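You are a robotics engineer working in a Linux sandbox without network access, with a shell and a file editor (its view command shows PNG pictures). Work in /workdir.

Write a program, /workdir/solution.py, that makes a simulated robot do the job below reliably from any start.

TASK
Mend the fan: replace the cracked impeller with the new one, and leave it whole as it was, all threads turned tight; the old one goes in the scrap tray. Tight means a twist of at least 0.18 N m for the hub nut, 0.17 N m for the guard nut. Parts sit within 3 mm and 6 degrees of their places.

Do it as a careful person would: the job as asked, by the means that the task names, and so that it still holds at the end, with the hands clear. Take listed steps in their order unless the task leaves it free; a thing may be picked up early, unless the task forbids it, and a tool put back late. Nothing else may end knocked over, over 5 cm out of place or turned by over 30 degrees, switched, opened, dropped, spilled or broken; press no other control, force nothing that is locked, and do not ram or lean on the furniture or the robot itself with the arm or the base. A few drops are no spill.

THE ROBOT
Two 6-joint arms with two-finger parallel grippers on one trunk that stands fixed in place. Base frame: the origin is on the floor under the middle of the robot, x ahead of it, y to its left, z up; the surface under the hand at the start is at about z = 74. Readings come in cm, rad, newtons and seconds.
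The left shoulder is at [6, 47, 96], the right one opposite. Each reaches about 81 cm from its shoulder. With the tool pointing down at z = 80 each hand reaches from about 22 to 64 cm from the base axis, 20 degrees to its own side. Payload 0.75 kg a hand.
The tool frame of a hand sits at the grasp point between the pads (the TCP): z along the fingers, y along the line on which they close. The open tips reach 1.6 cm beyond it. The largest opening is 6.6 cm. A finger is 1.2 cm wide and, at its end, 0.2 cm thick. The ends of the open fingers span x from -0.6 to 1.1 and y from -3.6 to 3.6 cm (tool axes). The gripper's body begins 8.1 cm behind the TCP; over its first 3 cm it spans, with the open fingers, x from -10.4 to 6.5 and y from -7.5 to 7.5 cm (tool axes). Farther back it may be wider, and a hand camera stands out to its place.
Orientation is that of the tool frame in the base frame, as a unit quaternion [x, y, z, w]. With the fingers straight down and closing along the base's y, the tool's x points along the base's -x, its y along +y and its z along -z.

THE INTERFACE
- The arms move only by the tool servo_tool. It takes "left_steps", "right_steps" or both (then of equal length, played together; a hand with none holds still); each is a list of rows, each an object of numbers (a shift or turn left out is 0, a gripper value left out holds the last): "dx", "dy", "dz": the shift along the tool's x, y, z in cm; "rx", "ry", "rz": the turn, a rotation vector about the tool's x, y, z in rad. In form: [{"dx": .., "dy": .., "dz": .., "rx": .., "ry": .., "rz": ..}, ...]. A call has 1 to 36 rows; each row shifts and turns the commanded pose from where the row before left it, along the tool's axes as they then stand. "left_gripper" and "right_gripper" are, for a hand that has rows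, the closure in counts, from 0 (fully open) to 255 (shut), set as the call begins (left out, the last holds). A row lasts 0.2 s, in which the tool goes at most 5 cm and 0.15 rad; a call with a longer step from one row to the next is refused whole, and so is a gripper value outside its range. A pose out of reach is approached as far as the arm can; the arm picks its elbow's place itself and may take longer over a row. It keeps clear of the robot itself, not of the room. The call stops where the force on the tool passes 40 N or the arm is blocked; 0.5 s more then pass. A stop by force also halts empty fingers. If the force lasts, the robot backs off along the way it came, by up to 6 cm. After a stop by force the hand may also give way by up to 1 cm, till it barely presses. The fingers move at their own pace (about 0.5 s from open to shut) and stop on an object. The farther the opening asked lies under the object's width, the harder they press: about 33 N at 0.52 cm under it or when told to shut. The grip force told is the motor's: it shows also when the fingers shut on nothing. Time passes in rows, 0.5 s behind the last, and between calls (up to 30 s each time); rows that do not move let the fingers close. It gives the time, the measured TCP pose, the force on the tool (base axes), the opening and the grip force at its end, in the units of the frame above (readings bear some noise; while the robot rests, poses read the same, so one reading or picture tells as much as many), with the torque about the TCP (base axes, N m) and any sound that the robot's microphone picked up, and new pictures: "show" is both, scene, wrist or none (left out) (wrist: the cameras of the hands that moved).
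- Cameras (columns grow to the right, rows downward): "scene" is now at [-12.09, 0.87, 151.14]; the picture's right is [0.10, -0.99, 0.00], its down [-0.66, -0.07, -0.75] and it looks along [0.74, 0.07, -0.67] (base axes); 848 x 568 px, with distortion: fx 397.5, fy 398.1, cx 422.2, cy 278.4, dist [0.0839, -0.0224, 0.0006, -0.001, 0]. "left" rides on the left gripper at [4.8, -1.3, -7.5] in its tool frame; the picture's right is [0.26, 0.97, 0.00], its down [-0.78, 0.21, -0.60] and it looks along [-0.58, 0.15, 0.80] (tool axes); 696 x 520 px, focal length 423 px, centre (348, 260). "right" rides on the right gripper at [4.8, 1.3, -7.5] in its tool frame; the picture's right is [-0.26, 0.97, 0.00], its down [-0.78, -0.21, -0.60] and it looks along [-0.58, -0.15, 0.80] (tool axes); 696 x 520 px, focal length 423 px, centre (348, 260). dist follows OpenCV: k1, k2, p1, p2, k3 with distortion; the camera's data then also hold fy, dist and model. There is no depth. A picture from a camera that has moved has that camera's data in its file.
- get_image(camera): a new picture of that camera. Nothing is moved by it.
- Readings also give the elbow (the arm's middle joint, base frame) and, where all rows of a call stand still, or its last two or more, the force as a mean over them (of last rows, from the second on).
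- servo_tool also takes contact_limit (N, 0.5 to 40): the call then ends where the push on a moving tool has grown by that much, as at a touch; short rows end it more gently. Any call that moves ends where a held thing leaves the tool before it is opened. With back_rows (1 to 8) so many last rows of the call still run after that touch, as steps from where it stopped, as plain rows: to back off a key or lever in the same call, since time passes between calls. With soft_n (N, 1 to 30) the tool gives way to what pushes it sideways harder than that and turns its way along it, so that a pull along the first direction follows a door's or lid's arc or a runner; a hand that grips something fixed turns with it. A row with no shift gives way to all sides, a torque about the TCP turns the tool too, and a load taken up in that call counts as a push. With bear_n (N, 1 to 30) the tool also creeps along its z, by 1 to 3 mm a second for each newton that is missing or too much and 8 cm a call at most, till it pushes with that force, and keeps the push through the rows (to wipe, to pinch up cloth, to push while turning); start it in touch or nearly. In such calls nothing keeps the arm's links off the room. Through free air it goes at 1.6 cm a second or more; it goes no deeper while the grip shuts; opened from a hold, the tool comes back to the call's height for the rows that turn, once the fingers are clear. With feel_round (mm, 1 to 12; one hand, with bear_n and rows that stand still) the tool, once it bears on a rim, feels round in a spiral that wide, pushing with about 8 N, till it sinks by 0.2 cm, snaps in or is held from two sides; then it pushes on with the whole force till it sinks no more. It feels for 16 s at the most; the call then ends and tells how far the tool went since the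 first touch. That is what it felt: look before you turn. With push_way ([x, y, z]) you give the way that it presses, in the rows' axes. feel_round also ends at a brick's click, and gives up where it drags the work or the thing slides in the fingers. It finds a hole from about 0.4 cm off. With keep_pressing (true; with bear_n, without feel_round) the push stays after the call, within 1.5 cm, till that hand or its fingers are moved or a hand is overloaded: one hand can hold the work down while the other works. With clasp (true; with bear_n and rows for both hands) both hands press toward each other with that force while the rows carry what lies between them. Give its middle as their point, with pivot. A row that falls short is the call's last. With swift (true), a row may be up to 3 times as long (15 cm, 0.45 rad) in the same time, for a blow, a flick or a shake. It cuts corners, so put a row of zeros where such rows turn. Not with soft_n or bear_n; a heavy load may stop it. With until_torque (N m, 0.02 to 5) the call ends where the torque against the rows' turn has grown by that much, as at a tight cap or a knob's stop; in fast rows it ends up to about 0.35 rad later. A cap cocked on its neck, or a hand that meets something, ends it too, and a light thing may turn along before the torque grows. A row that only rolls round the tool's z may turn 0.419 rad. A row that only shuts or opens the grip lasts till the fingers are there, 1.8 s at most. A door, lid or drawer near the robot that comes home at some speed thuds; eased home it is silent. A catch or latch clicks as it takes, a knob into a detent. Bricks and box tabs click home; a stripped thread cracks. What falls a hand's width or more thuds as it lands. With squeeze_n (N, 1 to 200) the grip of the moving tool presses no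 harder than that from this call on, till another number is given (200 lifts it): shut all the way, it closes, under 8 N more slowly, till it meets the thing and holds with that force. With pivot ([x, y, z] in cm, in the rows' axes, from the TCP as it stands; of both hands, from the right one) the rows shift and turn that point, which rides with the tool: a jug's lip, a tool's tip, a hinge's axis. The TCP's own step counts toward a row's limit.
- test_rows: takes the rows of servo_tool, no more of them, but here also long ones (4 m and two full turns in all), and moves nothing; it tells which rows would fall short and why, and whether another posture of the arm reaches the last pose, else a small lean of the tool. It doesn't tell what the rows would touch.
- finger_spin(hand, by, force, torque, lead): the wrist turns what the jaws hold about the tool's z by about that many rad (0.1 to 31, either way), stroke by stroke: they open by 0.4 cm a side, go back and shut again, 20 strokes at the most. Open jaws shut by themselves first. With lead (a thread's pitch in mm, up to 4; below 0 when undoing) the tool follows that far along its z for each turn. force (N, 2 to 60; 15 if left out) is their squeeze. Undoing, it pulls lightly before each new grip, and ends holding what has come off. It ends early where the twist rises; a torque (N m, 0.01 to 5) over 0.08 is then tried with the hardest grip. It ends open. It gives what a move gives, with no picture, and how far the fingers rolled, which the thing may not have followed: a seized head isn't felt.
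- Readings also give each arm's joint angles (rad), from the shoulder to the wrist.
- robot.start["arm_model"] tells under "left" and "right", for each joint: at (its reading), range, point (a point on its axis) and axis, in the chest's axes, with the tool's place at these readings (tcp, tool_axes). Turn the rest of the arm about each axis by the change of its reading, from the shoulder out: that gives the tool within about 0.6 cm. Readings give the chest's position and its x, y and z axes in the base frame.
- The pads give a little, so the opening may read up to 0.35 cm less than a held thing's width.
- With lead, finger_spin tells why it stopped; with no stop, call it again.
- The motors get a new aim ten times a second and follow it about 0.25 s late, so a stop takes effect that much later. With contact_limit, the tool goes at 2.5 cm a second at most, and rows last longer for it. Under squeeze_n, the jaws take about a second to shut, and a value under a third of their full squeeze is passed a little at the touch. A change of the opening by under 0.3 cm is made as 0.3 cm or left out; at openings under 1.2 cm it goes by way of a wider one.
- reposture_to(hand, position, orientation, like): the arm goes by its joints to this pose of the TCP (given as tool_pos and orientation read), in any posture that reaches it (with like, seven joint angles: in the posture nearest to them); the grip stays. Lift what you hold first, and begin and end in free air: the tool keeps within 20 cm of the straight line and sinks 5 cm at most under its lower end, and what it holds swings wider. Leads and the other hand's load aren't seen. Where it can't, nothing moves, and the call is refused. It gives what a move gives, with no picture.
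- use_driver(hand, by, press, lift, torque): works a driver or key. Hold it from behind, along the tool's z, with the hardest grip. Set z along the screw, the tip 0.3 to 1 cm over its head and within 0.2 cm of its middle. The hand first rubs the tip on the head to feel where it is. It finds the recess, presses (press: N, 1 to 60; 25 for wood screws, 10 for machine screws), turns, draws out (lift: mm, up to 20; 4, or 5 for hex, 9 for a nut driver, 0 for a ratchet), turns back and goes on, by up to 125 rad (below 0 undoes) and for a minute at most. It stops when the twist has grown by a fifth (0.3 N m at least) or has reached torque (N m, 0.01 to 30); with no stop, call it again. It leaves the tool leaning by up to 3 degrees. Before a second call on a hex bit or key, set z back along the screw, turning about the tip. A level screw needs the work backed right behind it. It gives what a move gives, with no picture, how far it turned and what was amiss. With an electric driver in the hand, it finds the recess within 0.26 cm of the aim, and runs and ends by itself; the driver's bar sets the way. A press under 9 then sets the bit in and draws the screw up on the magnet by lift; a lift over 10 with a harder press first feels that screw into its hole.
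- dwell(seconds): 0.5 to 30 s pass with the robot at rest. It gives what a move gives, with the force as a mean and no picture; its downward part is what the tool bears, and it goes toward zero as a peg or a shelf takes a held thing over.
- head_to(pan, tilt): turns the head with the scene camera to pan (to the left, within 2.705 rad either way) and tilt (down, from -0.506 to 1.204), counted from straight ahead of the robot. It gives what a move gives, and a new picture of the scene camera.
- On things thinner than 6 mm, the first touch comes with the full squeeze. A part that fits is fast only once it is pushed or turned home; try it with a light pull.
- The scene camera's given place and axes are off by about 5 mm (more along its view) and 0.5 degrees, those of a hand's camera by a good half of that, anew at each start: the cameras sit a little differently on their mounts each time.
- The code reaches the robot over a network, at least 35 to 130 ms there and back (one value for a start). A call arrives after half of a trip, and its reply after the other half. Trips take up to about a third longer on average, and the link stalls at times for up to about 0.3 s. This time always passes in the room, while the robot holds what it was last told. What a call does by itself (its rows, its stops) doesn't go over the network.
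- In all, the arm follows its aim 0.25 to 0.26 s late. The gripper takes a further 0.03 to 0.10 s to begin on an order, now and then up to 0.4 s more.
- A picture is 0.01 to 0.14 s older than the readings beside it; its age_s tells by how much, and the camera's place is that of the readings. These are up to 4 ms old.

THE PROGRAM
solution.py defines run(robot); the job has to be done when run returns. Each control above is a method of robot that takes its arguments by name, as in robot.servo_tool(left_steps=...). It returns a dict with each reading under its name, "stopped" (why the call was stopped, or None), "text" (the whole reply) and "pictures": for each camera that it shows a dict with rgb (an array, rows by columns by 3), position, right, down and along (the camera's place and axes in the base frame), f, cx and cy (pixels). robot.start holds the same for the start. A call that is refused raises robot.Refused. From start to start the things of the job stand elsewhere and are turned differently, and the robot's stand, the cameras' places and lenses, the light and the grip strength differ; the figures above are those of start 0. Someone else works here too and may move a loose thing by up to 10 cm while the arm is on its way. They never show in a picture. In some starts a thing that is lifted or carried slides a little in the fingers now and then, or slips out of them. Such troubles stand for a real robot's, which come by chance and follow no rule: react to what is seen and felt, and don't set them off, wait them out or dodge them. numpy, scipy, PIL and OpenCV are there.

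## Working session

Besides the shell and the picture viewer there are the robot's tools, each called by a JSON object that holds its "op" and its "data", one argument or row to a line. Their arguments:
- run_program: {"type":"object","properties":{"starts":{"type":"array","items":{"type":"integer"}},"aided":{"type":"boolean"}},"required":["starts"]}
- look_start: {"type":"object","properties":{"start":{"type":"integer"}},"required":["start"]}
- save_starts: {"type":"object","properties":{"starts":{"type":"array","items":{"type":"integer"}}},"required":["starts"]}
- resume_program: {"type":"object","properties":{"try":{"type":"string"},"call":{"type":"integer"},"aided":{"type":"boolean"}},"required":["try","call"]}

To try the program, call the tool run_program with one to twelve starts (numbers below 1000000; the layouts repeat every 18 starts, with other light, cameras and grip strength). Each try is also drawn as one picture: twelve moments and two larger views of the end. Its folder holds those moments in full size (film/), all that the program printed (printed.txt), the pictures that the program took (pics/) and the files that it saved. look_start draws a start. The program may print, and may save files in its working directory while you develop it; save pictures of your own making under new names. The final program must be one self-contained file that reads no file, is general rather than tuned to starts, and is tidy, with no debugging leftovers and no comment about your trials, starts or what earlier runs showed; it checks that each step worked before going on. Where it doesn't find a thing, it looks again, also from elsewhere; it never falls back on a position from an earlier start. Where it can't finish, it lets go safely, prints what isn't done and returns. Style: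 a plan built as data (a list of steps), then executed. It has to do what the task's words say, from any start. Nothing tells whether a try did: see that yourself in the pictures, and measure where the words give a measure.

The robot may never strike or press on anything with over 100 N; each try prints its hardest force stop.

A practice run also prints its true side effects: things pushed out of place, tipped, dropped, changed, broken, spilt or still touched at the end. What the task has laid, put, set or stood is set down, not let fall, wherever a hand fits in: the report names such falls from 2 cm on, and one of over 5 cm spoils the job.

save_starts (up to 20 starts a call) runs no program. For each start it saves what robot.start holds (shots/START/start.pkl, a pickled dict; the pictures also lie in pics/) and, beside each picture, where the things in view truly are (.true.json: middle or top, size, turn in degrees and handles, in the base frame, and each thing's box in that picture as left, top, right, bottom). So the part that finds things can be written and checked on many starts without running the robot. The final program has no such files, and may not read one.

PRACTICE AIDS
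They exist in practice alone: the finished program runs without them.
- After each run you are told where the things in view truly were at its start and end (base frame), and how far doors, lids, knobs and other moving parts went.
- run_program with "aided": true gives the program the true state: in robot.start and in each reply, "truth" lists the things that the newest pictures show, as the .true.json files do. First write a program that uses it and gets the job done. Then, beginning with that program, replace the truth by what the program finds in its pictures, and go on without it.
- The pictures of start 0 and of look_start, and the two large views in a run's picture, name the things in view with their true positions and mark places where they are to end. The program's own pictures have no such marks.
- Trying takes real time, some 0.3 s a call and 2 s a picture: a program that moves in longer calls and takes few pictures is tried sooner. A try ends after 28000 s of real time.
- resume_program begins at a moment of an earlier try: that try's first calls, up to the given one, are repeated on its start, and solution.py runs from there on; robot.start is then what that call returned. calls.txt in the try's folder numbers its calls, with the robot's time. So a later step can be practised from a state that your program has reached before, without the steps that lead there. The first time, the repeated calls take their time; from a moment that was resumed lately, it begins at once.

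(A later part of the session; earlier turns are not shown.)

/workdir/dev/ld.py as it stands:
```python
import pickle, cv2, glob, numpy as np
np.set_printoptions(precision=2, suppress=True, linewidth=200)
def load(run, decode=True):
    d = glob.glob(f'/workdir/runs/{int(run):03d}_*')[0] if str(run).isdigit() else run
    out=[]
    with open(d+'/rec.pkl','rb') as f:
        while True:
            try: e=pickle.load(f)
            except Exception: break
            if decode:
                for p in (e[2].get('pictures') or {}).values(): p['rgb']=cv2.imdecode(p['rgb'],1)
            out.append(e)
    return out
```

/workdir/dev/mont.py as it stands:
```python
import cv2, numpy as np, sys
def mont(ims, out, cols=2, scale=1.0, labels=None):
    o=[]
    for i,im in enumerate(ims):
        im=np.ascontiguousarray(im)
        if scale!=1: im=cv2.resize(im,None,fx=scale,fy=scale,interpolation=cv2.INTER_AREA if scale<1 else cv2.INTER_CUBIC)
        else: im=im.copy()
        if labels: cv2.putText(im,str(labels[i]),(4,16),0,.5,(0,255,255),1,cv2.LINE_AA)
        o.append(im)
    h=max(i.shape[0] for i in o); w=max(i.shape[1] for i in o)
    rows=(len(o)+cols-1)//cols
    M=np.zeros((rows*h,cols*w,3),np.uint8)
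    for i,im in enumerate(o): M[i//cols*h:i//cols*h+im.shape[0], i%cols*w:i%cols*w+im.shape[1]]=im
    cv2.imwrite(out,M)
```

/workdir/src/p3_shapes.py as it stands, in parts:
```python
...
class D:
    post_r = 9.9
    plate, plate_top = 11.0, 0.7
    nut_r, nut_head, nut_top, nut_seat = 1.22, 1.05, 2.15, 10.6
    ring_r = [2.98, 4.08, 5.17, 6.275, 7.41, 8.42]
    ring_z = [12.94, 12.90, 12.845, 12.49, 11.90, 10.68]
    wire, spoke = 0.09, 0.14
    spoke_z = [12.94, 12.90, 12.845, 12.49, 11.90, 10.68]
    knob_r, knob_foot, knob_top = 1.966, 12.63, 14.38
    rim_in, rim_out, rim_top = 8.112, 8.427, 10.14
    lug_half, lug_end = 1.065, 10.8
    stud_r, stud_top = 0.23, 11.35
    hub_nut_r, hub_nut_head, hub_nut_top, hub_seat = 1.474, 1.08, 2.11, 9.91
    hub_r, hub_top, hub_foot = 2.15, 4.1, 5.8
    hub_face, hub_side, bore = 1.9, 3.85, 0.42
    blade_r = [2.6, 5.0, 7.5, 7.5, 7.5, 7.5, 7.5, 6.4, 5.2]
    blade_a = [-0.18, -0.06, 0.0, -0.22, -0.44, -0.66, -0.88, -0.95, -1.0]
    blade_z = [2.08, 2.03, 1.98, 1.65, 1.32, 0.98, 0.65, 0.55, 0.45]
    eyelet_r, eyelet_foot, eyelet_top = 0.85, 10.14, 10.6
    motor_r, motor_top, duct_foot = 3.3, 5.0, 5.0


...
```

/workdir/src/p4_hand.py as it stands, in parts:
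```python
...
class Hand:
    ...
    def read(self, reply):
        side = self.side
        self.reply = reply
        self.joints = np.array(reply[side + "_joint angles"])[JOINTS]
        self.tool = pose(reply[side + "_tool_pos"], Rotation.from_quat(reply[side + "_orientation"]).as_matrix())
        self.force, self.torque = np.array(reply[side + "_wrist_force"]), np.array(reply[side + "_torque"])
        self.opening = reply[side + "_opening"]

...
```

```bash
cd /workdir; cat dev/base.py dev/dbg.py dev/rec.py dev/lab.py dev/sh.py
```

```text
FANSP=(1,1,1,.06,.06,.1)
NUTSP=(.4,.4,.3,.001,.001,.001)
class Lab:
    def __init__(s,robot):
        s.robot=robot=Recorder(robot)
        s.L,s.R=L,R=Hand(robot,'left'),Hand(robot,'right')
        fr=things(robot.start['truth'],'fan frame')[0];fan=pose(np.r_[fr['centre'][:2],74],(0,0,np.radians(fr['yaw']+90)))
        R.move(pose((30,-40,105))@spin(np.pi)@DOWNWARD)
        L.move(L.rolled(pose((38,45,98))@DOWNWARD,0))
        L.calibrate()
        L.move(L.rolled(pose(fan[:3,3]+[0,0,28])@DOWNWARD,0),width=3.2)
        s.on=[0,1,2];s.rise=[0,0,0]
        s.fan=locate(L.look('top'),closed_fan(s.on),fan,FANSP,60,(-.08,0,.08),(-1,0,1)).pose
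        s.variant=int(os.getcwd().split('start')[-1].split('/')[0])//18
    def angle(s,k):
        t=s.robot.truth;fr=things(t,'fan frame')
        N=[n for n in things(t,'guard nut') if length(np.array(n['centre'][:2])-(s.fan@post(k))[:2,3])<5]
        return wrap(N[0]['yaw']-fr[0]['yaw'],360) if N and fr else np.nan
    def centre(s,nut,z,roll,tol=0.15,look_first=False):
        L=s.L
        for i in range(4):
            def goal(): return L.rolled(nut@pose((0,0,z+FINGER_TIP))@DOWNWARD,roll)@pose((0.08,0,0))
            if i or not look_first: L.settle(goal(),tol,tries=2)
            f=locate(L.look('open'),guard_nut,nut,NUTSP,18)
            if f.support<0.5: raise Trouble('lost')
            nut=f.pose;e=difference(L.tool,goal())
            if length(e[:2])<tol and abs(e[2])<1.5*tol: break
        return nut
    def approach(s,k,roll,z=1.5):
        L=s.L
        def at(z): return L.within_roll(s.fan@post(k,z+FINGER_TIP)@DOWNWARD)
        L.move(at(16),width=3.2)
        L.settle(at(14),0.3,2)
        s.fan=locate(L.look('nut'),closed_fan(s.on),s.fan,FANSP,24).pose
        nut=s.fan@post(k,D.nut_seat+s.rise[k])
        L.roll(roll)
        nut=s.centre(nut,2.7,roll,0.2)
        return s.centre(nut,z,roll)
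    def radial_roll(s,k):
        return min((s.L.roll_at(s.fan@post(k,14)@spin(a)@DOWNWARD) for a in (np.pi/2,-np.pi/2)),key=abs)
    def loosen(s,k,turns=2):
        L=s.L;nut=s.approach(k,ROLL_LIMIT)
        for t in range(4):
            L.grip(0);r0=L.roll_at(L.tool);low=0
            for i in range(16):
                L.play([L.aim@spin(-0.08)])
                low=low+1 if abs(L.torque[2])<0.13 else 0
                if low>=3 and i>=12: break
            if low>=3: break
            L.grip(3.2);L.roll(ROLL_LIMIT);nut=s.centre(nut,1.5,ROLL_LIMIT,0.2,True)
        L.roll(-ROLL_LIMIT,0.08)
        for n in range(turns-1):
            L.grip(3.2);L.roll(ROLL_LIMIT);nut=s.centre(lifted(nut,.09),1.5,ROLL_LIMIT,0.25,True);L.grip(0);L.roll(-ROLL_LIMIT,0.09)
        L.grip(3.2);L.look('loose');print('loosened',k,t,s.angle(k),flush=True);L.shift((0,0,3));s.rise[k]=0.09*turns
    def creep(s,k,sense,count,limit=9,step=0.07):
        L=s.L;L.grip(0);L.look('held');a=s.angle(k);o=[];r0=L.roll_at(L.tool);high=0
        for i in range(count):
            L.play([L.aim@spin(sense*step)]);o.append('%.0f:%.0f'%(a-np.degrees(L.roll_at(L.tool)-r0),100*abs(L.torque[2])))
            if abs(L.torque[2])>limit: break
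        L.look('after');print('TURN',k,' '.join(o),'->',s.angle(k),flush=True)
        return s.angle(k)
    def knob(s,k):
        L=s.L
        def at(z): return L.within_roll(s.fan@spin(k*2*np.pi/3)@pose((0,0,z+FINGER_TIP))@DOWNWARD)
        L.move(at(18),width=5.2);L.settle(at(15.5),0.2,2)
        s.fan=locate(L.look('knob'),closed_fan(s.on),s.fan,FANSP,24).pose
        L.settle(at(13.4),0.1);L.grip(0)
np.set_printoptions(precision=2, suppress=True, linewidth=200)
def show6(d): return '%s %s'%(d[:3],np.degrees(d[3:]).round(1))
def say(h,tag,T=None):
    r=h.reply; extra=r['text'].split('head pan')[1].split('\n',1)[1:]
    print(tag,'#%d'%h.robot.n,'t',r['time_s'],'p',h.tool[:3,3],'err',show6(difference(h.tool,h.aim if T is None else T)),'q6 %.2f'%h.joints[5],'F',h.force,'T',h.torque,'w',h.opening,r['stopped'] or '',extra or '',flush=True)
def things(tr,name): return [t for t in tr or [] if t['name']==name]
def truth(h,*names):
    print('   truth',[(t['name'][-5:],t.get('centre'),t['yaw'],t.get('tilt')) for t in h.robot.truth or [] if t['name'] in names],flush=True)
_look=Hand.look
def _look2(self,tag=''):
    v=_look(self); self.robot.note('pic',tag,v.camera,self.tool,self.opening); return v
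Hand.look=_look2
import pickle, os, glob
def checkpoint(robot,state):
    pickle.dump(state,open('state_%d.pkl'%robot.n,'wb'))
def hand_state(h): return {k:v for k,v in h.__dict__.items() if k not in('robot','reply')}
def restore(robot,path,side='left',key='L'):
    st=pickle.load(open('/workdir/runs/'+path,'rb'));h=Hand(robot,side);h.__dict__.update(st[key]);return h,st
import pickle as _pk, cv2 as _cv, os as _os
class Recorder:
    """Development only: logs every call and reply."""
    def __init__(self, robot):
        self._r, self.start, self.Refused, self.n = robot, robot.start, robot.Refused, 0
        self.truth=robot.start.get('truth'); self._f = open('rec.pkl', 'wb'); self._put('start', {}, robot.start)
        if len(robot.start.get('pictures') or {})<3:
            self.start=dict(robot.start); self.start['pictures']={c:self.get_image(camera=c)['pictures'][c] for c in ('left','right','scene')}
    def _put(self, name, kw, r):
        r = dict(r)
        if r.get('pictures'):
            r['pictures'] = {c: dict(p, rgb=_cv.imencode('.png', p['rgb'])[1]) for c, p in r['pictures'].items()}
        _pk.dump((name, kw, r), self._f); self._f.flush()
    def note(self, *a):
        _pk.dump(('note', a, {}), self._f); self._f.flush()
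    def __getattr__(self, name):
        def call(**kw):
            r = getattr(self._r, name)(**kw); self.n += 1
            self._put(name, kw, r)
            if r.get('pictures'): self.truth=r.get('truth')
            return r
        return call
import sys,time,pickle,json; sys.path.insert(0,'/workdir/dev')
from sh import pics,load,mont
import glob
for _f in sorted(glob.glob('/workdir/src/p[1-4]*.py')): exec(open(_f).read())
np.set_printoptions(precision=2,suppress=True,linewidth=200)
def campose(p): return pose(p['position'],np.stack([p['right'],p['down'],p['along']],1))
def draw(v,items,k=1,g=0.7,crop=None):
    im=cv2.resize((255*(v.rgb[:,:,::-1]/255.)**g).astype(np.uint8),None,fx=k,fy=k,interpolation=cv2.INTER_CUBIC)
    for n,(shape,T) in enumerate(items):
        for u in v.trace(shape,T)[1]: cv2.circle(im,tuple(np.round(((u+.5)*k-.5)*8).astype(int)),7,[(0,255,0),(0,255,255),(255,0,255)][n%3],-1,cv2.LINE_AA,3)
    if crop: im=im[int(crop[0]*k):int(crop[1]*k),int(crop[2]*k):int(crop[3]*k)]
    return im
def show6(d): return '%s %s'%(d[:3],np.degrees(d[3:]).round(1))
def bundle(jobs,keys,reaches,spread=(2,2,2,.2,.2,.2),verbose=True):
    """jobs: list of [views, shape, T]; keys: names in D or (name,index)"""
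    def bump(k,d):
        if isinstance(k,tuple): getattr(D,k[0])[k[1]]+=d
        else: setattr(D,k,getattr(D,k)+d)
    nk=len(keys)
    for reach in reaches:
        H=np.zeros((nk+6*len(jobs),)*2);b=np.zeros(len(H))
        for i,(views,shape,T) in enumerate(jobs):
          for v in views:
            off,cl,wt,S=v.match(shape,T,reach);e,u,n,_=v.trace(shape,T);Jk=[]
            for k in keys:
                bump(k,1e-6);u2=v.trace(shape,T)[1];bump(k,-1e-6)
                Jk.append(((u2-u)*n).sum(1)/1e-6 if len(u2)==len(u) else 0*off)
            Jm=np.c_[np.array(Jk).T,S];w=cl*wt/(1+(off/(0.35*reach))**2);ix=np.r_[:nk,nk+6*i:nk+6*i+6]
            H[np.ix_(ix,ix)]+=Jm.T@(Jm*w[:,None]);b[ix]+=Jm.T@(w*off)
        reg=np.r_[np.ones(nk)*20,np.tile(1/np.square(spread),len(jobs))]
        x=np.linalg.solve(H+np.diag(reg),b)
        for k,d in zip(keys,x): bump(k,d)
        for i,j in enumerate(jobs): j[2]=nudged(j[2],x[nk+6*i:nk+6*i+6])
    if verbose:
        for k in dict.fromkeys(k[0] if isinstance(k,tuple) else k for k in keys): print(k,np.round(getattr(D,k),3).tolist())
def views(run,side='left'):
    """recorded hand views with calibrated cameras"""
    E=load(run);out=[];n=0
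    for i,(nm,kw,r) in enumerate(E):
        if nm not in('note','start'): n+=1
        if nm=='note' and kw[0]=='pic' and len(kw)>2:
            pr=E[i-1][2];cam=list(pr['pictures'])[0]
            if cam!=side: continue
            v=View(pr['pictures'][cam],kw[2]);v.tag,v.tool,v.opening,v.n,v.truth=kw[1],kw[3],kw[4],n,pr.get('truth')
            mask_fingers(v,v.tool,v.opening);out.append(v)
    return out
"""python3 dev/sh.py run [first last] : montage of wrist pictures"""
import sys; sys.path.insert(0,'/workdir/dev')
from ld import *; from mont import *
def pics(run,cam=None):
    E=load(run); out=[]; n=0
    for i,(nm,kw,r) in enumerate(E):
        if nm not in('note','start'): n+=1
        if nm!='start':
            for c,p in (r.get('pictures') or {}).items():
                tag=E[i+1][1][1] if i+1<len(E) and E[i+1][0]=='note' and E[i+1][1][0]=='pic' else ''
                if cam is None or c==cam: out.append(dict(p,tag=tag,n=n,cam=c,truth=r.get('truth')))
    return out
if __name__=='__main__':
    import argparse
    a=argparse.ArgumentParser();a.add_argument('run');a.add_argument('sel',nargs='?',default=':');a.add_argument('-c',default='0,340,100,600');a.add_argument('-s',type=float,default=1);a.add_argument('-n',type=int,default=3);a.add_argument('-t',default='');a.add_argument('-g',type=float,default=0.75);a.add_argument('-cam',default='left')
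    a=a.parse_args();P=pics(a.run,a.cam);P=list(enumerate(P))
    if a.t: P=[p for p in P if any(t in p[1]['tag'] for t in a.t.split(','))]
    P=eval('P['+a.sel+']') if ':' in a.sel else [P[int(i)] for i in a.sel.split(',')]
    y0,y1,x0,x1=map(int,a.c.split(','))
    mont([(255*(p['rgb'][y0:y1,x0:x1,::-1]/255.)**a.g).astype(np.uint8) for i,p in P],'/workdir/v/a.png',a.n,a.s,[f"{i} #{p['n']} {p['tag']}" for i,p in P])
```

```bash
cd /workdir; cat dev/e17.py dev/e18.py dev/e24.py dev/m7.py dev/top.py; ls runs | tail -30
```

```text
FANSP=(1,1,1,.06,.06,.1)
NUTSP=(.4,.4,.3,.001,.001,.001)
def run(robot):
    robot=Recorder(robot)
    L=Hand(robot,'left')
    fan=pose((46.3,24.6,74),(0,0,np.radians(-78+90)))
    L.move(L.rolled(pose((38,45,98))@DOWNWARD,0))
    f=L.calibrate()
    L.move(L.rolled(pose(fan[:3,3]+[0,0,28])@DOWNWARD,0),width=3.2)
    on=[0,1,2]
    f=locate(L.look('top'),closed_fan(on),fan,FANSP,60,(-.08,0,.08),(-1,0,1));fan=f.pose
    def centre(nut,z,roll,tol=0.15,look_first=False):
        for i in range(4):
            def goal(): return L.rolled(nut@pose((0,0,z+FINGER_TIP))@DOWNWARD,roll)@pose((0.08,0,0))
            if i or not look_first: L.settle(goal(),tol,tries=2)
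            f=locate(L.look('open'),guard_nut,nut,NUTSP,18)
            if f.support<0.5: raise Trouble('lost')
            nut=f.pose;e=difference(L.tool,goal())
            if length(e[:2])<tol and abs(e[2])<1.5*tol: break
        print('  c',i,e[:3],end='')
        return nut
    def approach(k,roll):
        nonlocal fan
        def at(z): return L.within_roll(fan@post(k,z+FINGER_TIP)@DOWNWARD)
        L.move(at(16),width=3.1)
        L.settle(at(14),0.3,2)
        f=locate(L.look('nut'),closed_fan(on),fan,FANSP,24);fan=f.pose
        nut=fan@post(k,D.nut_seat+0.04)
        L.roll(roll)
        nut=centre(nut,2.7,roll,0.2)
        return centre(nut,1.5,roll)
    def put(xy,below):
        L.shift((0,0,97-L.aim[2,3]))
        T=L.rolled(pose(np.r_[xy,97],fan[:3,:3])@DOWNWARD,L.roll_at(L.aim)*0.9);L.move(T)
        L.move(lifted(T,74+below+2.5-97));say(L,'over');L.look('over')
        L.shift((0,0,-5),0.25,contact_limit=4);say(L,'touch');L.look('touch')
        L.grip(min(6.6,L.opening+1.2));L.shift((0,0,3),1);L.look('put');truth(L,'guard nut','fan guard')
        L.shift((0,0,97-L.aim[2,3]))
    for k,spot in ((2,(50,48)),(1,(55,44)),(0,(45,52))):
        nut=approach(k,ROLL_LIMIT);seat=nut
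        for n in range(8):
            if n:
                L.grip(3.1);L.roll(ROLL_LIMIT,rise=-0.06*(n<5))
                nut=centre(nut,1.5-0.06*min(n,4),ROLL_LIMIT,0.25,True);print(' rise %.2f'%(nut-seat)[2,3])
            L.grip(0);L.roll(-ROLL_LIMIT,rise=0.09);nut=lifted(nut,0.09)
        for i in range(8): L.shift((0,0,0.35));print('%.2f:%.1f'%(L.tool[2,3],L.force[2]),end=' ')
        L.look('lift');truth(L,'guard nut','fan frame');on.remove(k)
        put(spot,FINGER_TIP+1.25)
    L.grip(6.6)
    for k in range(3):
        for z,a in ((16,0),(12.5,0),(13.2,1.57),(13.2,3.14)):
            T=L.within_roll(fan@post(k,z+FINGER_TIP)@spin(a)@DOWNWARD)
            if z==12.5: L.grip(2.0)
            if z==13.2: L.shift((0,0,1))
            L.move(T);L.grip(L.opening);L.look('eye')
        L.shift((0,0,4))
    checkpoint(robot,dict(L=hand_state(L),fan=fan))
    def at(z): return L.rolled(fan@pose((0,0,z+FINGER_TIP))@DOWNWARD,0)
    for z,tol in ((20,0.5),(15.5,0.2)):
        T=at(z);L.settle(T,tol,width=5.2)
        f=locate(L.look('knob'),closed_fan(on),fan,FANSP,24);print('fan',f.support,show6(difference(f.pose@post(k,12),fan@post(k,12))));fan=f.pose
    T=at(13.4);L.settle(T,0.1);L.grip(0);say(L,'knob',T);L.look('held')
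    for i in range(10): L.shift((0,0,0.4));print('%.2f:%.1f'%(L.tool[2,3],L.force[2]),end=' ')
    L.look('held');truth(L,'fan guard','fan frame')
    put((33,52),FINGER_TIP+3.3)
    checkpoint(robot,dict(L=hand_state(L),fan=fan))
    L.grip(6.6)
    for z,yaw in ((28,0),(28,2),(28,-2),(19,-2),(19,0),(19,2),(15,2),(15,0),(15,-2)):
        L.move(L.rolled(fan@pose((0,0,z))@DOWNWARD,yaw)@pose((0,0,0)));L.grip(6.6);L.look('frame')
    for k in range(3):
        L.move(L.within_roll(fan@post(k,18)@DOWNWARD));L.grip(6.6);L.look('post')
        L.move(L.within_roll(fan@post(k,14.5)@DOWNWARD));L.grip(6.6);L.look('post')
        L.shift((0,0,3))
    checkpoint(robot,dict(L=hand_state(L),fan=fan))
FANSP=(1,1,1,.06,.06,.1)
NUTSP=(.4,.4,.3,.001,.001,.001)
def run(robot):
    robot=Recorder(robot)
    L,st=restore(robot,'022_start10/state_347.pkl');fan=st['fan']
    def centre(nut,z,roll,tol=0.15,look_first=False):
        for i in range(4):
            def goal(): return L.rolled(nut@pose((0,0,z+FINGER_TIP))@DOWNWARD,roll)@pose((0.05,0,0))
            if i or not look_first: L.settle(goal(),tol,tries=2)
            f=locate(L.look('open'),hub_nut,nut,NUTSP,18)
            if f.support<0.5: raise Trouble('lost')
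            nut=f.pose;e=difference(L.tool,goal())
            if length(e[:2])<tol and abs(e[2])<1.5*tol: break
        print('  c',i,e[:3],end='')
        return nut
    def put(xy,below):
        L.shift((0,0,97-L.aim[2,3]))
        T=L.rolled(pose(np.r_[xy,97],fan[:3,:3])@DOWNWARD,L.roll_at(L.aim)*0.9);L.move(T);L.look('carry')
        L.move(lifted(T,74+below+2.5-97));say(L,'over');L.look('over')
        for i in range(18):
            L.shift((0,0,-0.3));print('%.2f:%.1f'%(L.tool[2,3],L.force[2]),end=' ')
            if L.force[2]>8: break
        L.look('touch')
        L.grip(min(6.6,L.opening+1.2));L.shift((0,0,5),1);L.look('put');truth(L,'hub nut','cracked impeller')
        L.shift((0,0,97-L.aim[2,3]))
    L.move(L.rolled(fan@pose((0,0,17))@DOWNWARD,ROLL_LIMIT),width=4.0)
    f=locate(L.look('frame'),together(frame,mounted(pose((0,0,D.hub_seat)),hub_nut)),fan,FANSP,24);fan=f.pose
    nut=fan@pose((0,0,D.hub_seat));nut=centre(nut,2.7,ROLL_LIMIT,0.2);nut=centre(nut,1.1,ROLL_LIMIT);seat=nut
    L.grip(0);o=[];r0=L.roll_at(L.tool)
    for i in range(14):
        L.play([L.aim@spin(-0.08)]);o.append('%.0f:%.2f'%(-np.degrees(L.roll_at(L.tool)-r0),L.torque[2]))
        if i>2 and abs(L.torque[2])>0.4: break
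    print(' '.join(o),L.opening);L.look('turn');truth(L,'hub nut','cracked impeller','fan frame')
    if abs(L.torque[2])>0.3: return
    L.roll(-ROLL_LIMIT,rise=0.1)
    for n in range(11):
        L.grip(4.0);L.roll(ROLL_LIMIT)
        nut=centre(nut,1.1,ROLL_LIMIT,0.25,True);print(' rise %.2f'%(nut-seat)[2,3]);truth(L,'hub nut','cracked impeller')
        if n==1 and (nut-seat)[2,3]<0.08: return
        L.grip(0);L.roll(-ROLL_LIMIT,rise=0.1);nut=lifted(nut,0.1)
    for i in range(10):
        L.shift((0,0,0.35));print('%.2f:%.1f'%(L.tool[2,3],L.force[2]),end=' ')
        if L.force[2]<-8: return
    L.look('lift');truth(L,'hub nut')
    put((58,37),FINGER_TIP+1.0)
    checkpoint(robot,dict(L=hand_state(L),fan=fan))
    L.grip(5.6)
    for z,r in ((19,2),(15,2),(15,0),(15,-2),(12.5,-2),(12.5,0),(12.5,2)):
        L.move(L.rolled(fan@pose((0,0,z))@DOWNWARD,r));L.grip(5.6);L.look('shaft')
    f=locate(L.look('hub'),together(frame,mounted(pose((0,0,D.hub_foot)),hub)),fan,FANSP,24);fan=f.pose
    T=L.rolled(fan@pose((0,0,8.7+FINGER_TIP))@DOWNWARD,2);L.settle(T,0.15);say(L,'hub',T);L.grip(0);L.look('held');say(L,'held')
    for i in range(16):
        L.shift((0,0,0.4));print('%.2f:%.1f'%(L.tool[2,3],L.force[2]),end=' ')
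        if L.force[2]<-16: return
    L.look('held');truth(L,'cracked impeller','fan frame')
    put((32,3),FINGER_TIP+2.9)
    checkpoint(robot,dict(L=hand_state(L),fan=fan))
    L.grip(6.6)
    for z,r in ((19,2),(15,2),(15,0),(15,-2),(12.5,-2),(12.5,0),(12.5,2)):
        L.move(L.rolled(fan@pose((0,0,z))@DOWNWARD,r));L.grip(6.6);L.look('bare')
    L.shift((0,0,6))
    for k in range(3):
        L.move(L.within_roll(fan@post(k,15)@pose((-3,0,0))@DOWNWARD));L.grip(6.6);L.look('bare')
    L.shift((0,0,4))
    for z,a in ((92,0),(86,0),(82,0),(82,1.5),(82,-1.5)):
        L.move(pose((65.5,50.6,z))@pose(turn=(0,-0.25,0))@spin(a)@DOWNWARD@spin(np.pi));L.grip(6.6);L.look('new')
    L.shift((0,0,10))
    checkpoint(robot,dict(L=hand_state(L),fan=fan))
def run(robot):
    s=Lab(robot);L=s.L;v=s.variant%6
    def work(kind,bias):
        s.knob(2);P=s.fan@post(2);R=P[:3,:3];base=L.aim;p0=L.tool[:3,3]
        def go(x,y,z): L.play(L.way(pose(R@np.array([x,y,z]))@base,0.7));L.grip(0);print(' ',(R.T@L.force).round(0),end='')
        x=0
        for i in range(3):
            if bias: x=(R.T@(L.tool[:3,3]-p0))[0]-bias
            if kind=='up': go(x,0,0);go(x,0,1.6)
            elif kind=='side': go(x,1.6,0);go(x,-1.6,0)
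            else: go(x,0,0);go(x,1.2,1.3);go(x,0,0);go(x,-1.2,1.3)
        go(x,0,0)
        go((R.T@(L.tool[:3,3]-p0))[0],0,0)
        print('moved',R.T@(L.tool[:3,3]-p0));s.fan=pose((L.tool[:3,3]-p0)*[1,1,0])@s.fan;L.grip(5.2);L.shift((0,0,3))
    s.loosen(1);s.loosen(0)
    print('variant',v)
    if v>=3: s.approach(2,1.0);a=s.creep(2,-1,4);L.grip(3.2);L.shift((0,0,3))
    for t in range(2):
        work(*[('both',2.5),('up',2.5),('side',2.5)][v%3])
        s.approach(2,1.0);a=s.creep(2,-1,12,step=0.05);L.grip(3.2);L.shift((0,0,3))
        if a>18: break
exec(open('/workdir/dev/lab.py').read())
V=views('runs/023_start10')
jobs=[]
SP=(.6,.6,.6,.04,.04,.1)
for v in V:
    if v.tag=='new' and v.n>223: g=pose((67.6,50.6,73.8),(0,0,1.21));turns=(0,)
    elif v.tag in('held','carry','over') and v.n>140: g=v.tool@pose((0,0,FINGER_TIP+2.9))@DOWNWARD;turns=np.arange(0,1.25,.1)
    elif v.tag=='put' and v.n>140: g=pose((31.4,3,74));turns=np.arange(0,1.25,.1)
    elif v.tag=='shaft': g=pose((46.2,24.8,79.8));turns=np.arange(0,1.25,.1)
    else: continue
    t=time.time();f=locate(v,impeller,g,SP,30,turns);print(v.n,v.tag,'%.2f'%f.support,f.count,show6(difference(f.pose,g)),'%.1fs'%(time.time()-t))
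    if f.support>0.5: jobs.append([[v],impeller,f.pose])
keys=['hub_face','hub_side','bore']+[('blade_z',i) for i in range(9)]+[('blade_a',i) for i in (0,1,6,7,8)]+[('blade_r',i) for i in (3,4,5,6)]
bundle(jobs,keys,(6,4,3,3,2,2,2))
ims=[]
for vs,sh,T in jobs:
    f=refine([(vs[0],sh)],T,SP,(2,2));print(vs[0].n,'%.2f'%f.support,end='; ');ims.append(draw(vs[0],[(sh,f.pose)],1,crop=(0,420,0,696)))
mont(ims[::2][:6]+ims[-3:],'v/a.png',3,0.9,['']*9)
import json,pickle,numpy as np,cv2,sys
sys.path.insert(0,'dev')
from mont import *
def proj(c,P):
    d=np.asarray(P,float)-c['position']
    x=d@c['right'];y=d@c['down'];z=d@c['along']
    x=x/z;y=y/z
    if 'dist' in c:
        k1,k2,p1,p2,k3=c['dist'];r2=x*x+y*y;g=1+k1*r2+k2*r2*r2+k3*r2**3
        x,y=x*g+2*p1*x*y+p2*(r2+2*x*x),y*g+p1*(r2+2*y*y)+2*p2*x*y
    return np.stack([c['cx']+c['f']*x,c['cy']+c.get('fy',c['f'])*y],-1)
ims=[]
for s in range(18):
    t=json.load(open(f'shots/{s}/pics/000_scene.true.json'))['things']
    d=pickle.load(open(f'shots/{s}/start.pkl','rb'))
    D=lambda x,sg=1:round(float(np.hypot(x['centre'][0]-6,x['centre'][1]-47*sg)),1)
    g=lambda n:[x for x in t if x['name']==n]
    print(s,'fan',D(g('fan frame')[0]),D(g('fan frame')[0],-1),'nuts',[(D(x),D(x,-1)) for x in g('guard nut')],'imp',D(g('new impeller')[0]),'tray',D(g('scrap tray')[0]),D(g('scrap tray')[0],-1))
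    c=d['pictures']['scene'];k=3.5
    X,Y=np.meshgrid(95-np.arange(int(80*k))/k,90-np.arange(int(150*k))/k,indexing='ij')
    uv=proj(c,np.stack([X,Y,X*0+74],-1)).astype(np.float32)
    im=cv2.remap(c['rgb'][:,:,::-1].copy(),uv[...,0],uv[...,1],cv2.INTER_LINEAR)
    P=lambda x,y:(int((90-y)*k),int((95-x)*k))
    for sg in(1,-1): cv2.circle(im,P(6,47*sg),int(58*k),(0,255,0),1)
    for x in range(20,95,10): cv2.putText(im,str(x),P(x,90),0,.35,(0,255,255),1); cv2.line(im,P(x,90),P(x,87),(0,255,255))
    for y in range(-50,90,10): cv2.putText(im,str(y),P(16,y),0,.35,(0,255,255),1); cv2.line(im,P(15,y),P(18,y),(0,255,255))
    ims.append(im)
mont(ims,'v/a.png',3,1,list(range(18)))
024_start1
024_start10
024_start3
025_start1
025_start10
025_start21
026_start1
026_start10
026_start3
027_start1
027_start10
027_start13
027_start21
027_start3
027_start8
028_start1
028_start10
028_start3
029_start10
029_start100
029_start28
029_start46
029_start64
029_start82
030_start10
030_start100
030_start28
030_start46
030_start64
030_start82
```

View /workdir/start0/pics/000_scene.png

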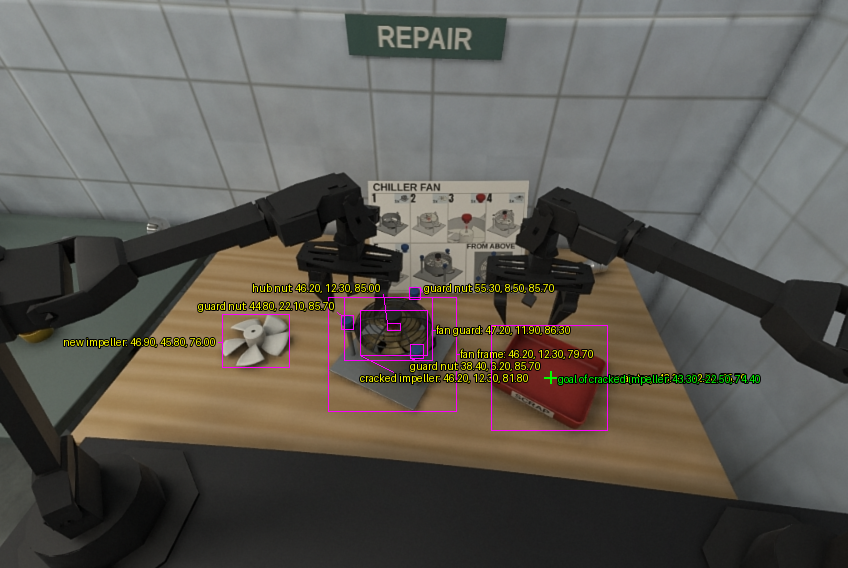

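```bash
cd /workdir; python3 - <<'E'
s=open('src/p3_shapes.py').read()
s=s.replace("hub_face, hub_side, bore = 1.9, 3.85, 0.42","hub_face, hub_side, bore = 1.953, 3.9, 0.437")
s=s.replace("blade_r = [2.6, 5.0, 7.5, 7.5, 7.5, 7.5, 7.5, 6.4, 5.2]","blade_r = [2.6, 5.0, 7.4, 7.37, 7.37, 7.37, 7.37, 6.4, 5.2]")
s=s.replace("blade_a = [-0.18, -0.06, 0.0, -0.22, -0.44, -0.66, -0.88, -0.95, -1.0]","blade_a = [-0.177, -0.059, 0.0, -0.22, -0.44, -0.66, -0.889, -0.952, -1.022]")
s=s.replace("blade_z = [2.08, 2.03, 1.98, 1.65, 1.32, 0.98, 0.65, 0.55, 0.45]","blade_z = [2.07, 1.97, 1.89, 1.69, 1.32, 0.99, 0.65, 0.61, 0.54]")
open('src/p3_shapes.py','w').write(s)
E
python3 dev/sh.py runs/023_start10 -t bare,held,carry -c 0,520,0,696 -s 0.62 -n 4
```

```text
(no output)
```

View /workdir/v/a.png

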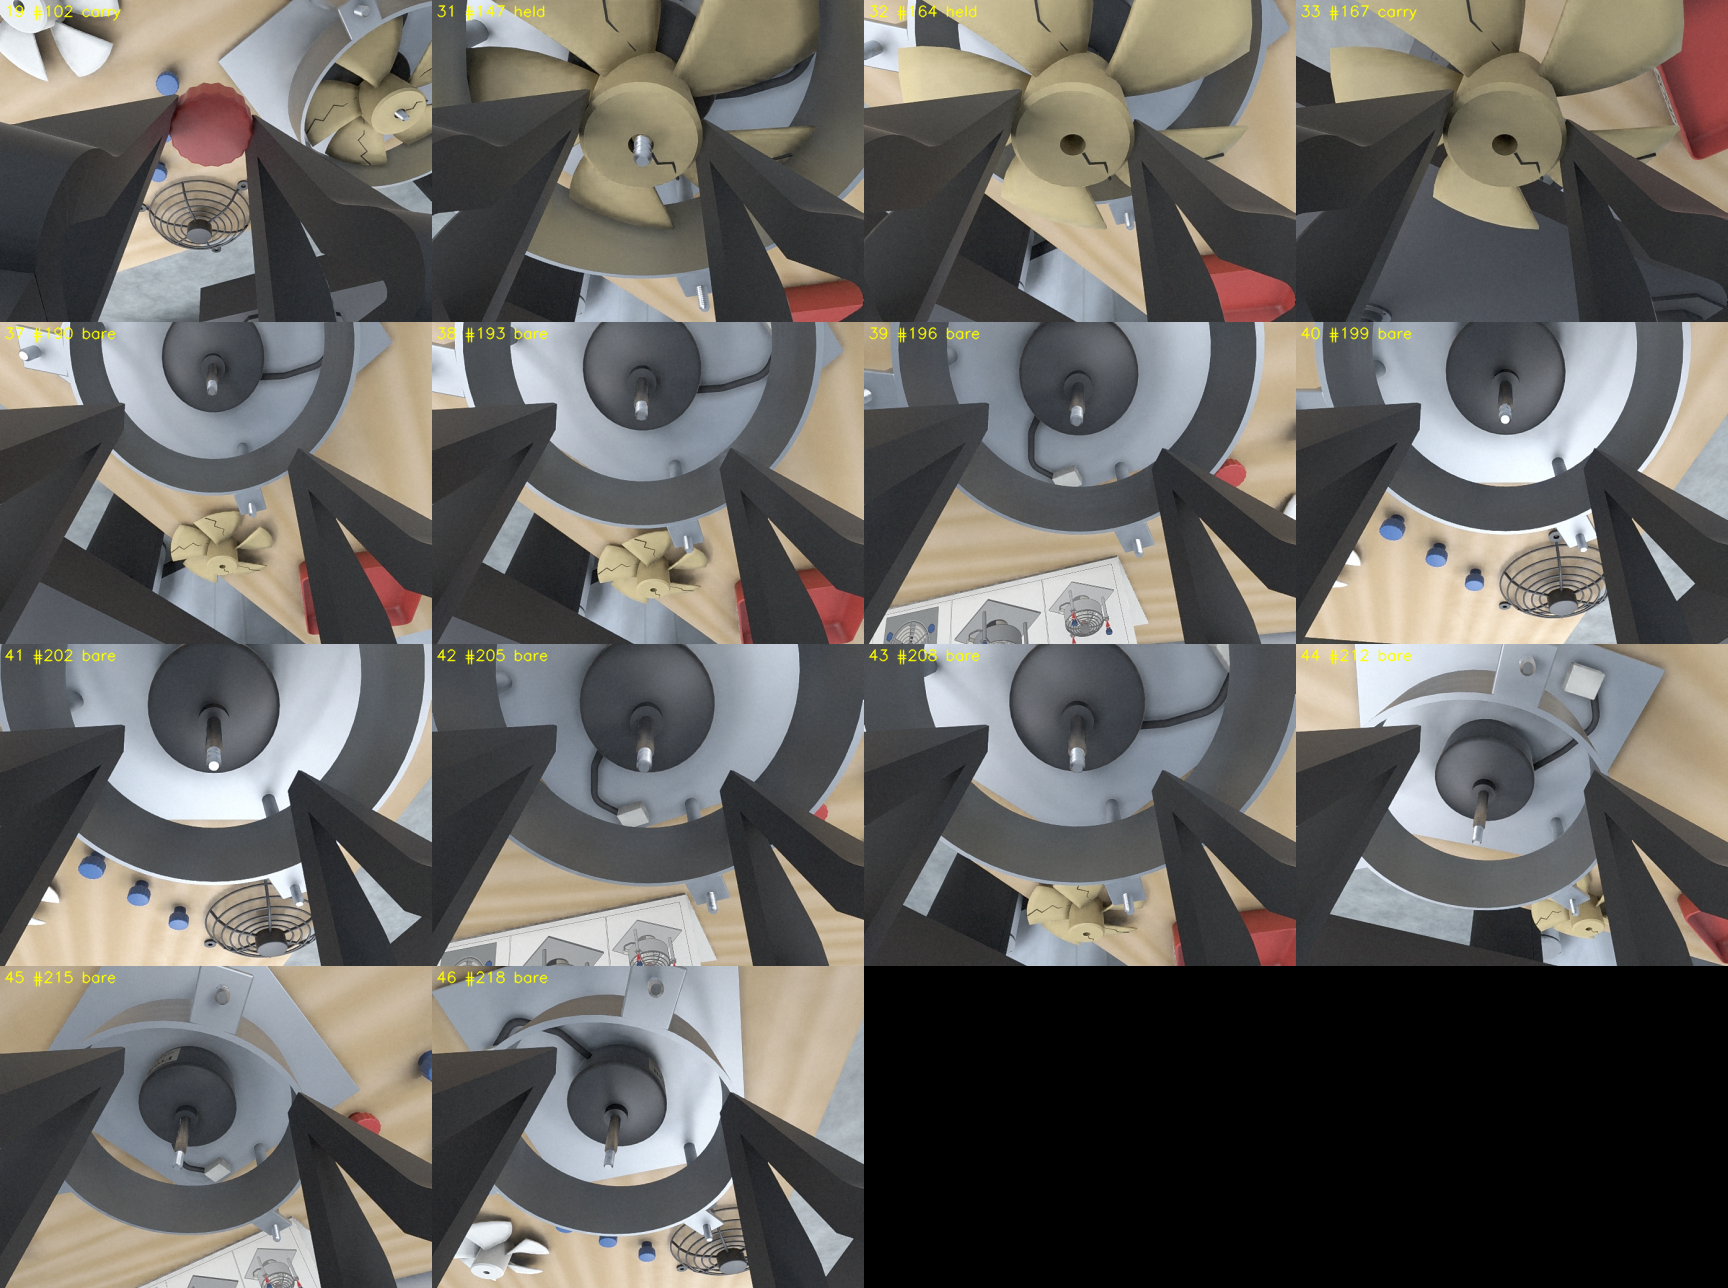

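```bash
cd /workdir; python3 dev/sh.py runs/022_start10 -t eye,held,over,touch,knob -c 0,520,0,696 -s 0.5 -n 5
```

```text
(no output)
```

View /workdir/v/a.png

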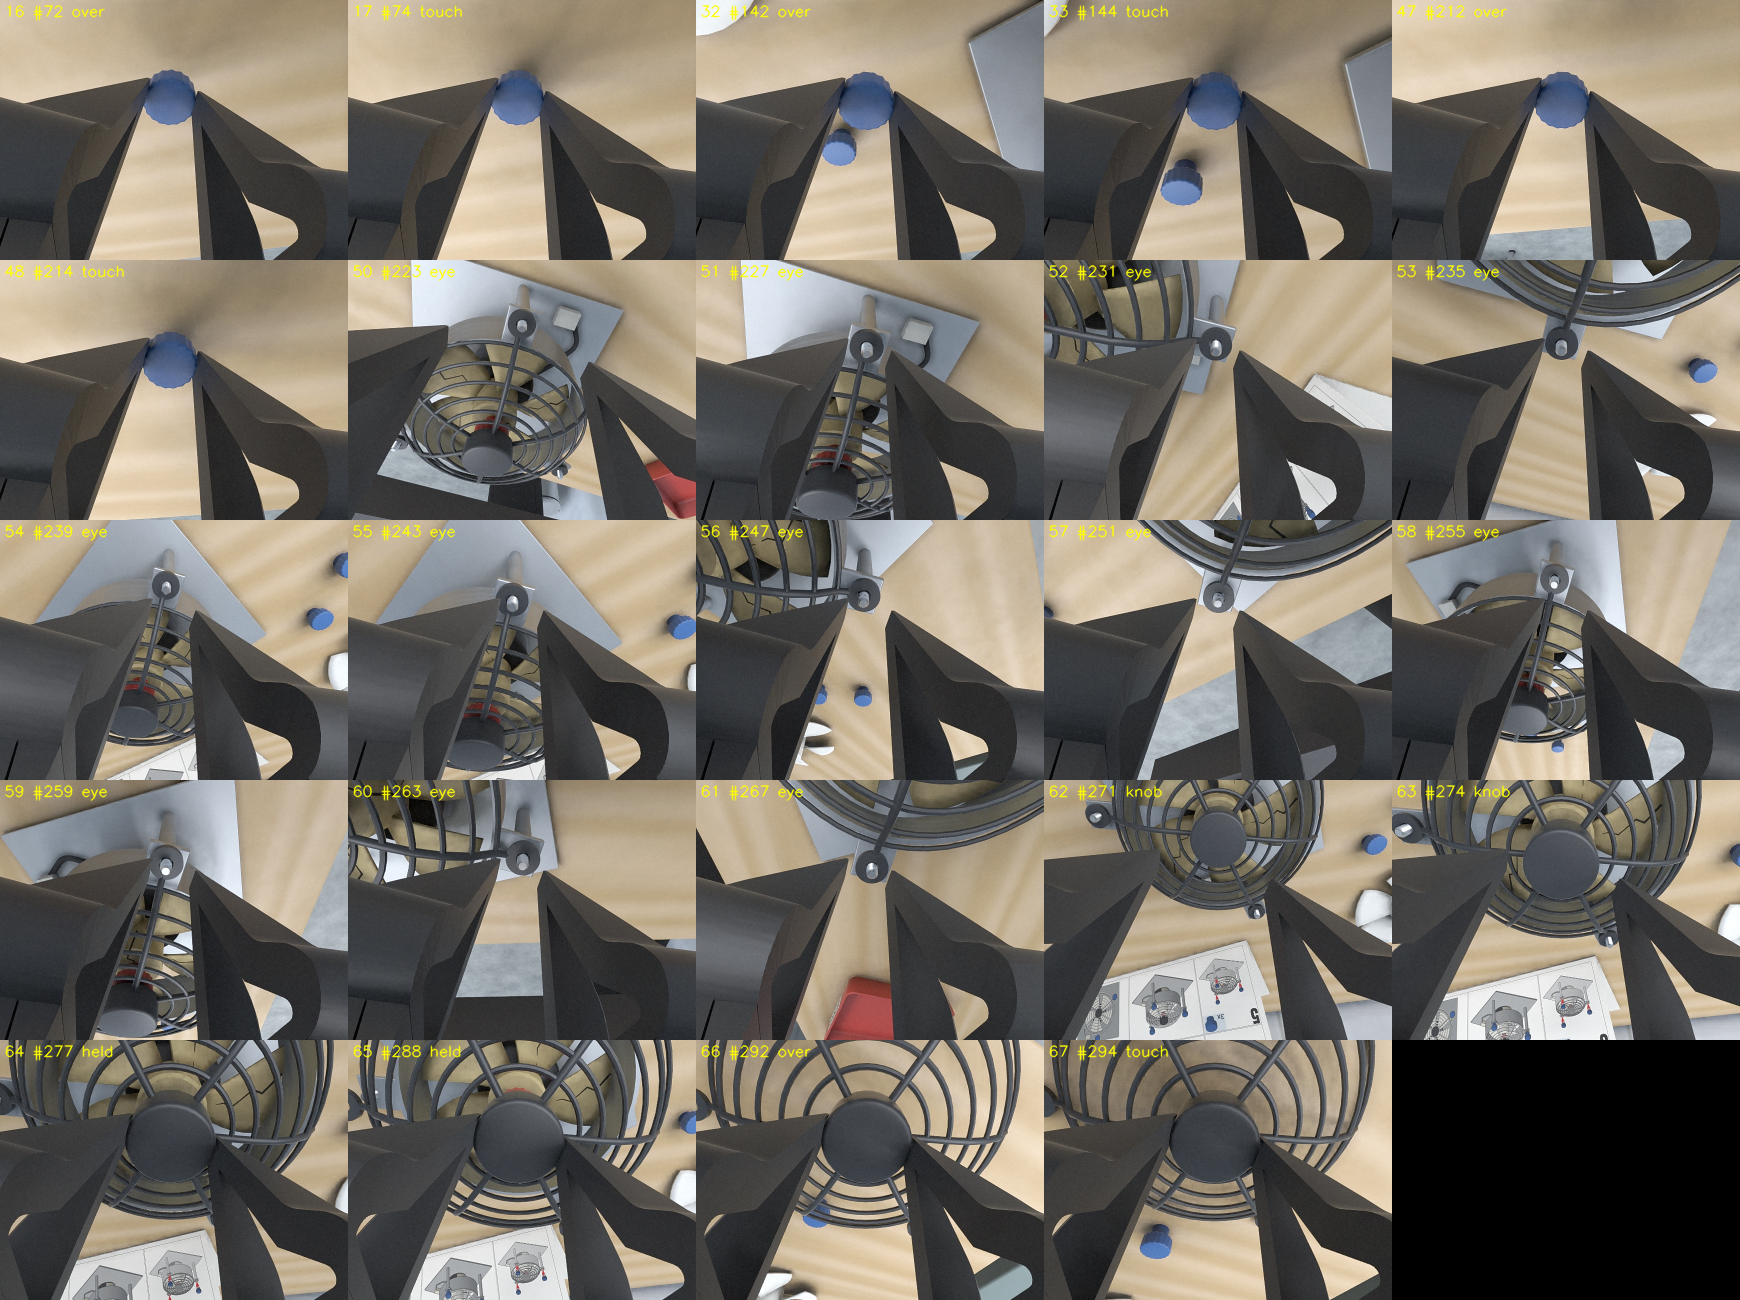

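```bash
cd /workdir; python3 - <<'E'
import json,numpy as np
for s in range(18):
    t=json.load(open(f'shots/{s}/pics/000_scene.true.json'))['things']
    g=lambda n:[x for x in t if x['name']==n]
    f=g('fan frame')[0];c=np.array(f['centre'][:2]);a=np.radians(f['yaw']+90)
    N=[c+9.9*np.array([np.cos(a+k*2.0944),np.sin(a+k*2.0944)]) for k in range(3)]
    d=lambda p,sg=1:np.hypot(p[0]-6,p[1]-47*sg)
    i=g('new impeller')[0];tr=g('scrap tray')[0]
    print(s,'fan',c,'yaw',round(f['yaw']+90),'nutsL',[round(d(n)) for n in N],'cR %.0f'%d(c,-1),'| imp',i['centre'][:2],'L %.0f'%d(i['centre']),'| tray',tr['centre'][:2],tr['yaw'],'R %.0f'%d(tr['centre'],-1), [x['name'] for x in t if x['name'] not in('fan frame','guard nut','new impeller','scrap tray','hub nut','fan guard','cracked impeller')])
print(json.dumps(t)[:3000])
E
python3 dev/top.py >/dev/null
```

```text
0 fan [46.2 12.3] yaw -22 nutsL [63, 46, 52] cR 72 | imp [46.9, 45.8] L 41 | tray [43.3, -22.5] -118.0 R 45 ['fan scrap']
1 fan [41.7 22. ] yaw 19 nutsL [50, 34, 48] cR 78 | imp [52.4, 58.6] L 48 | tray [37.0, -15.7] -89.0 R 44 ['fan scrap', 'leaflet']
2 fan [43.2  6.6] yaw -17 nutsL [64, 47, 56] cR 65 | imp [53.1, 45.7] L 47 | tray [36.4, -22.1] -86.0 R 39 ['fan scrap']
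3 fan [40.3 10.6] yaw -1 nutsL [57, 40, 54] cR 67 | imp [42.1, 39.6] L 37 | tray [38.5, -18.6] -73.0 R 43 ['fan scrap', 'leaflet']
4 fan [42.   5.8] yaw 18 nutsL [59, 45, 61] cR 64 | imp [41.7, 37.0] L 37 | tray [37.2, -24.1] -91.0 R 39 ['fan scrap', 'leaflet']
5 fan [45.9 16.4] yaw -26 nutsL [60, 44, 48] cR 75 | imp [47.8, 45.2] L 42 | tray [40.0, -12.1] -97.0 R 49 ['fan scrap', 'leaflet']
6 fan [46.7  9. ] yaw -33 nutsL [65, 50, 53] cR 69 | imp [41.2, 35.9] L 37 | tray [44.4, -24.6] -83.0 R 44 ['fan scrap']
7 fan [41.9 10.3] yaw -24 nutsL [61, 44, 51] cR 68 | imp [50.1, 44.4] L 44 | tray [39.0, -17.6] -77.0 R 44 ['fan scrap']
8 fan [43.3 16.9] yaw -46 nutsL [58, 45, 43] cR 74 | imp [48.2, 54.4] L 43 | tray [37.3, -16.5] -103.0 R 44 ['fan scrap', 'leaflet']
9 fan [39.2 12.1] yaw 28 nutsL [52, 39, 56] cR 68 | imp [36.5, 38.3] L 32 | tray [42.1, -22.1] -121.0 R 44 ['fan scrap', 'leaflet']
10 fan [44.7 23.4] yaw 16 nutsL [53, 36, 49] cR 80 | imp [67.6, 50.6] L 62 | tray [43.4, -19.7] -112.0 R 46 ['fan scrap']
11 fan [38.8  5.1] yaw -62 nutsL [63, 51, 47] cR 62 | imp [34.7, 42.7] L 29 | tray [39.6, -25.7] -117.0 R 40 ['fan scrap']
12 fan [37.2 10.9] yaw -21 nutsL [57, 40, 48] cR 66 | imp [34.3, 43.9] L 28 | tray [43.5, -17.1] -87.0 R 48 ['fan scrap', 'leaflet']
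13 fan [43.5 16.4] yaw -36 nutsL [58, 44, 45] cR 74 | imp [52.3, 42.8] L 46 | tray [46.4, -18.1] -81.0 R 50 ['fan scrap']
14 fan [41.7  9.4] yaw 3 nutsL [59, 42, 56] cR 67 | imp [39.5, 38.4] L 35 | tray [41.8, -25.2] -64.0 R 42 ['fan scrap', 'leaflet']
15 fan [35.5 -0.5] yaw 1 nutsL [62, 46, 61] cR 55 | imp [37.8, 28.5] L 37 | tray [36.9, -30.0] -86.0 R 35 ['fan scrap', 'leaflet']
16 fan [38.4  7.4] yaw 29 nutsL [54, 42, 59] cR 63 | imp [51.4, 34.4] L 47 | tray [45.6, -26.2] -86.0 R 45 ['fan scrap', 'leaflet']
17 fan [46.9 13.2] yaw -30 nutsL [63, 47, 50] cR 73 | imp [48.2, 46.0] L 42 | tray [42.2, -16.0] -110.0 R 48 ['fan scrap']
[{"name": "fan frame", "centre": [46.9, 13.2, 79.7], "size": [22.0, 22.0, 11.4], "yaw": -120.0, "tilt": 0, "foot_top_z": [74.0, 85.4], "box": [412, 259, 511, 343]}, {"name": "new impeller", "centre": [48.2, 46.0, 76.0], "size": [15.0, 15.0, 4.1], "yaw": 138.0, "tilt": 0, "foot_top_z": [74.0, 78.1], "handles": [[48.3, 46.0, 77.3]], "box": [348, 252, 392, 287]}, {"name": "fan guard", "centre": [47.9, 12.7, 86.3], "size": [18.9, 19.5, 4.3], "yaw": -120.0, "tilt": 0, "foot_top_z": [84.1, 88.4], "handles": [[46.9, 13.2, 87.8]], "box": [428, 257, 494, 308]}, {"name": "guard nut", "centre": [55.5, 8.3, 85.7], "size": [2.5, 2.5, 2.2], "yaw": -120.0, "tilt": 0, "foot_top_z": [84.6, 86.8], "box": [483, 254, 492, 264]}, {"name": "guard nut", "centre": [46.9, 23.1, 85.7], "size": [2.5, 2.5, 2.2], "yaw": -120.0, "tilt": 0, "foot_top_z": [84.6, 86.8], "box": [428, 261, 436, 271]}, {"name": "guard nut", "centre": [38.4, 8.2, 85.7], "size": [2.5, 2.5, 2.2], "yaw": -120.0, "tilt": 0, "foot_top_z": [84.6, 86.8], "box": [469, 295, 479, 306]}, {"name": "cracked impeller", "centre": [46.9, 13.2, 81.8], "size": [15.0, 15.0, 4.1], "yaw": -120.0, "tilt": 0, "foot_top_z":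 [79.8, 83.9], "handles": [[46.9, 13.2, 83.1]], "box": [438, 268, 488, 299]}, {"name": "fan scrap", "top": [42.2, -16.0, 74.4], "size": [18.8, 17.3], "yaw": -110.0}, {"name": "scrap tray", "centre": [42.2, -16.0, 75.7], "size": [20.0, 18.5, 3.5], "yaw": -110.0, "tilt": 0, "foot_top_z": [74.0, 77.5], "box": [511, 298, 611, 386]}]
```

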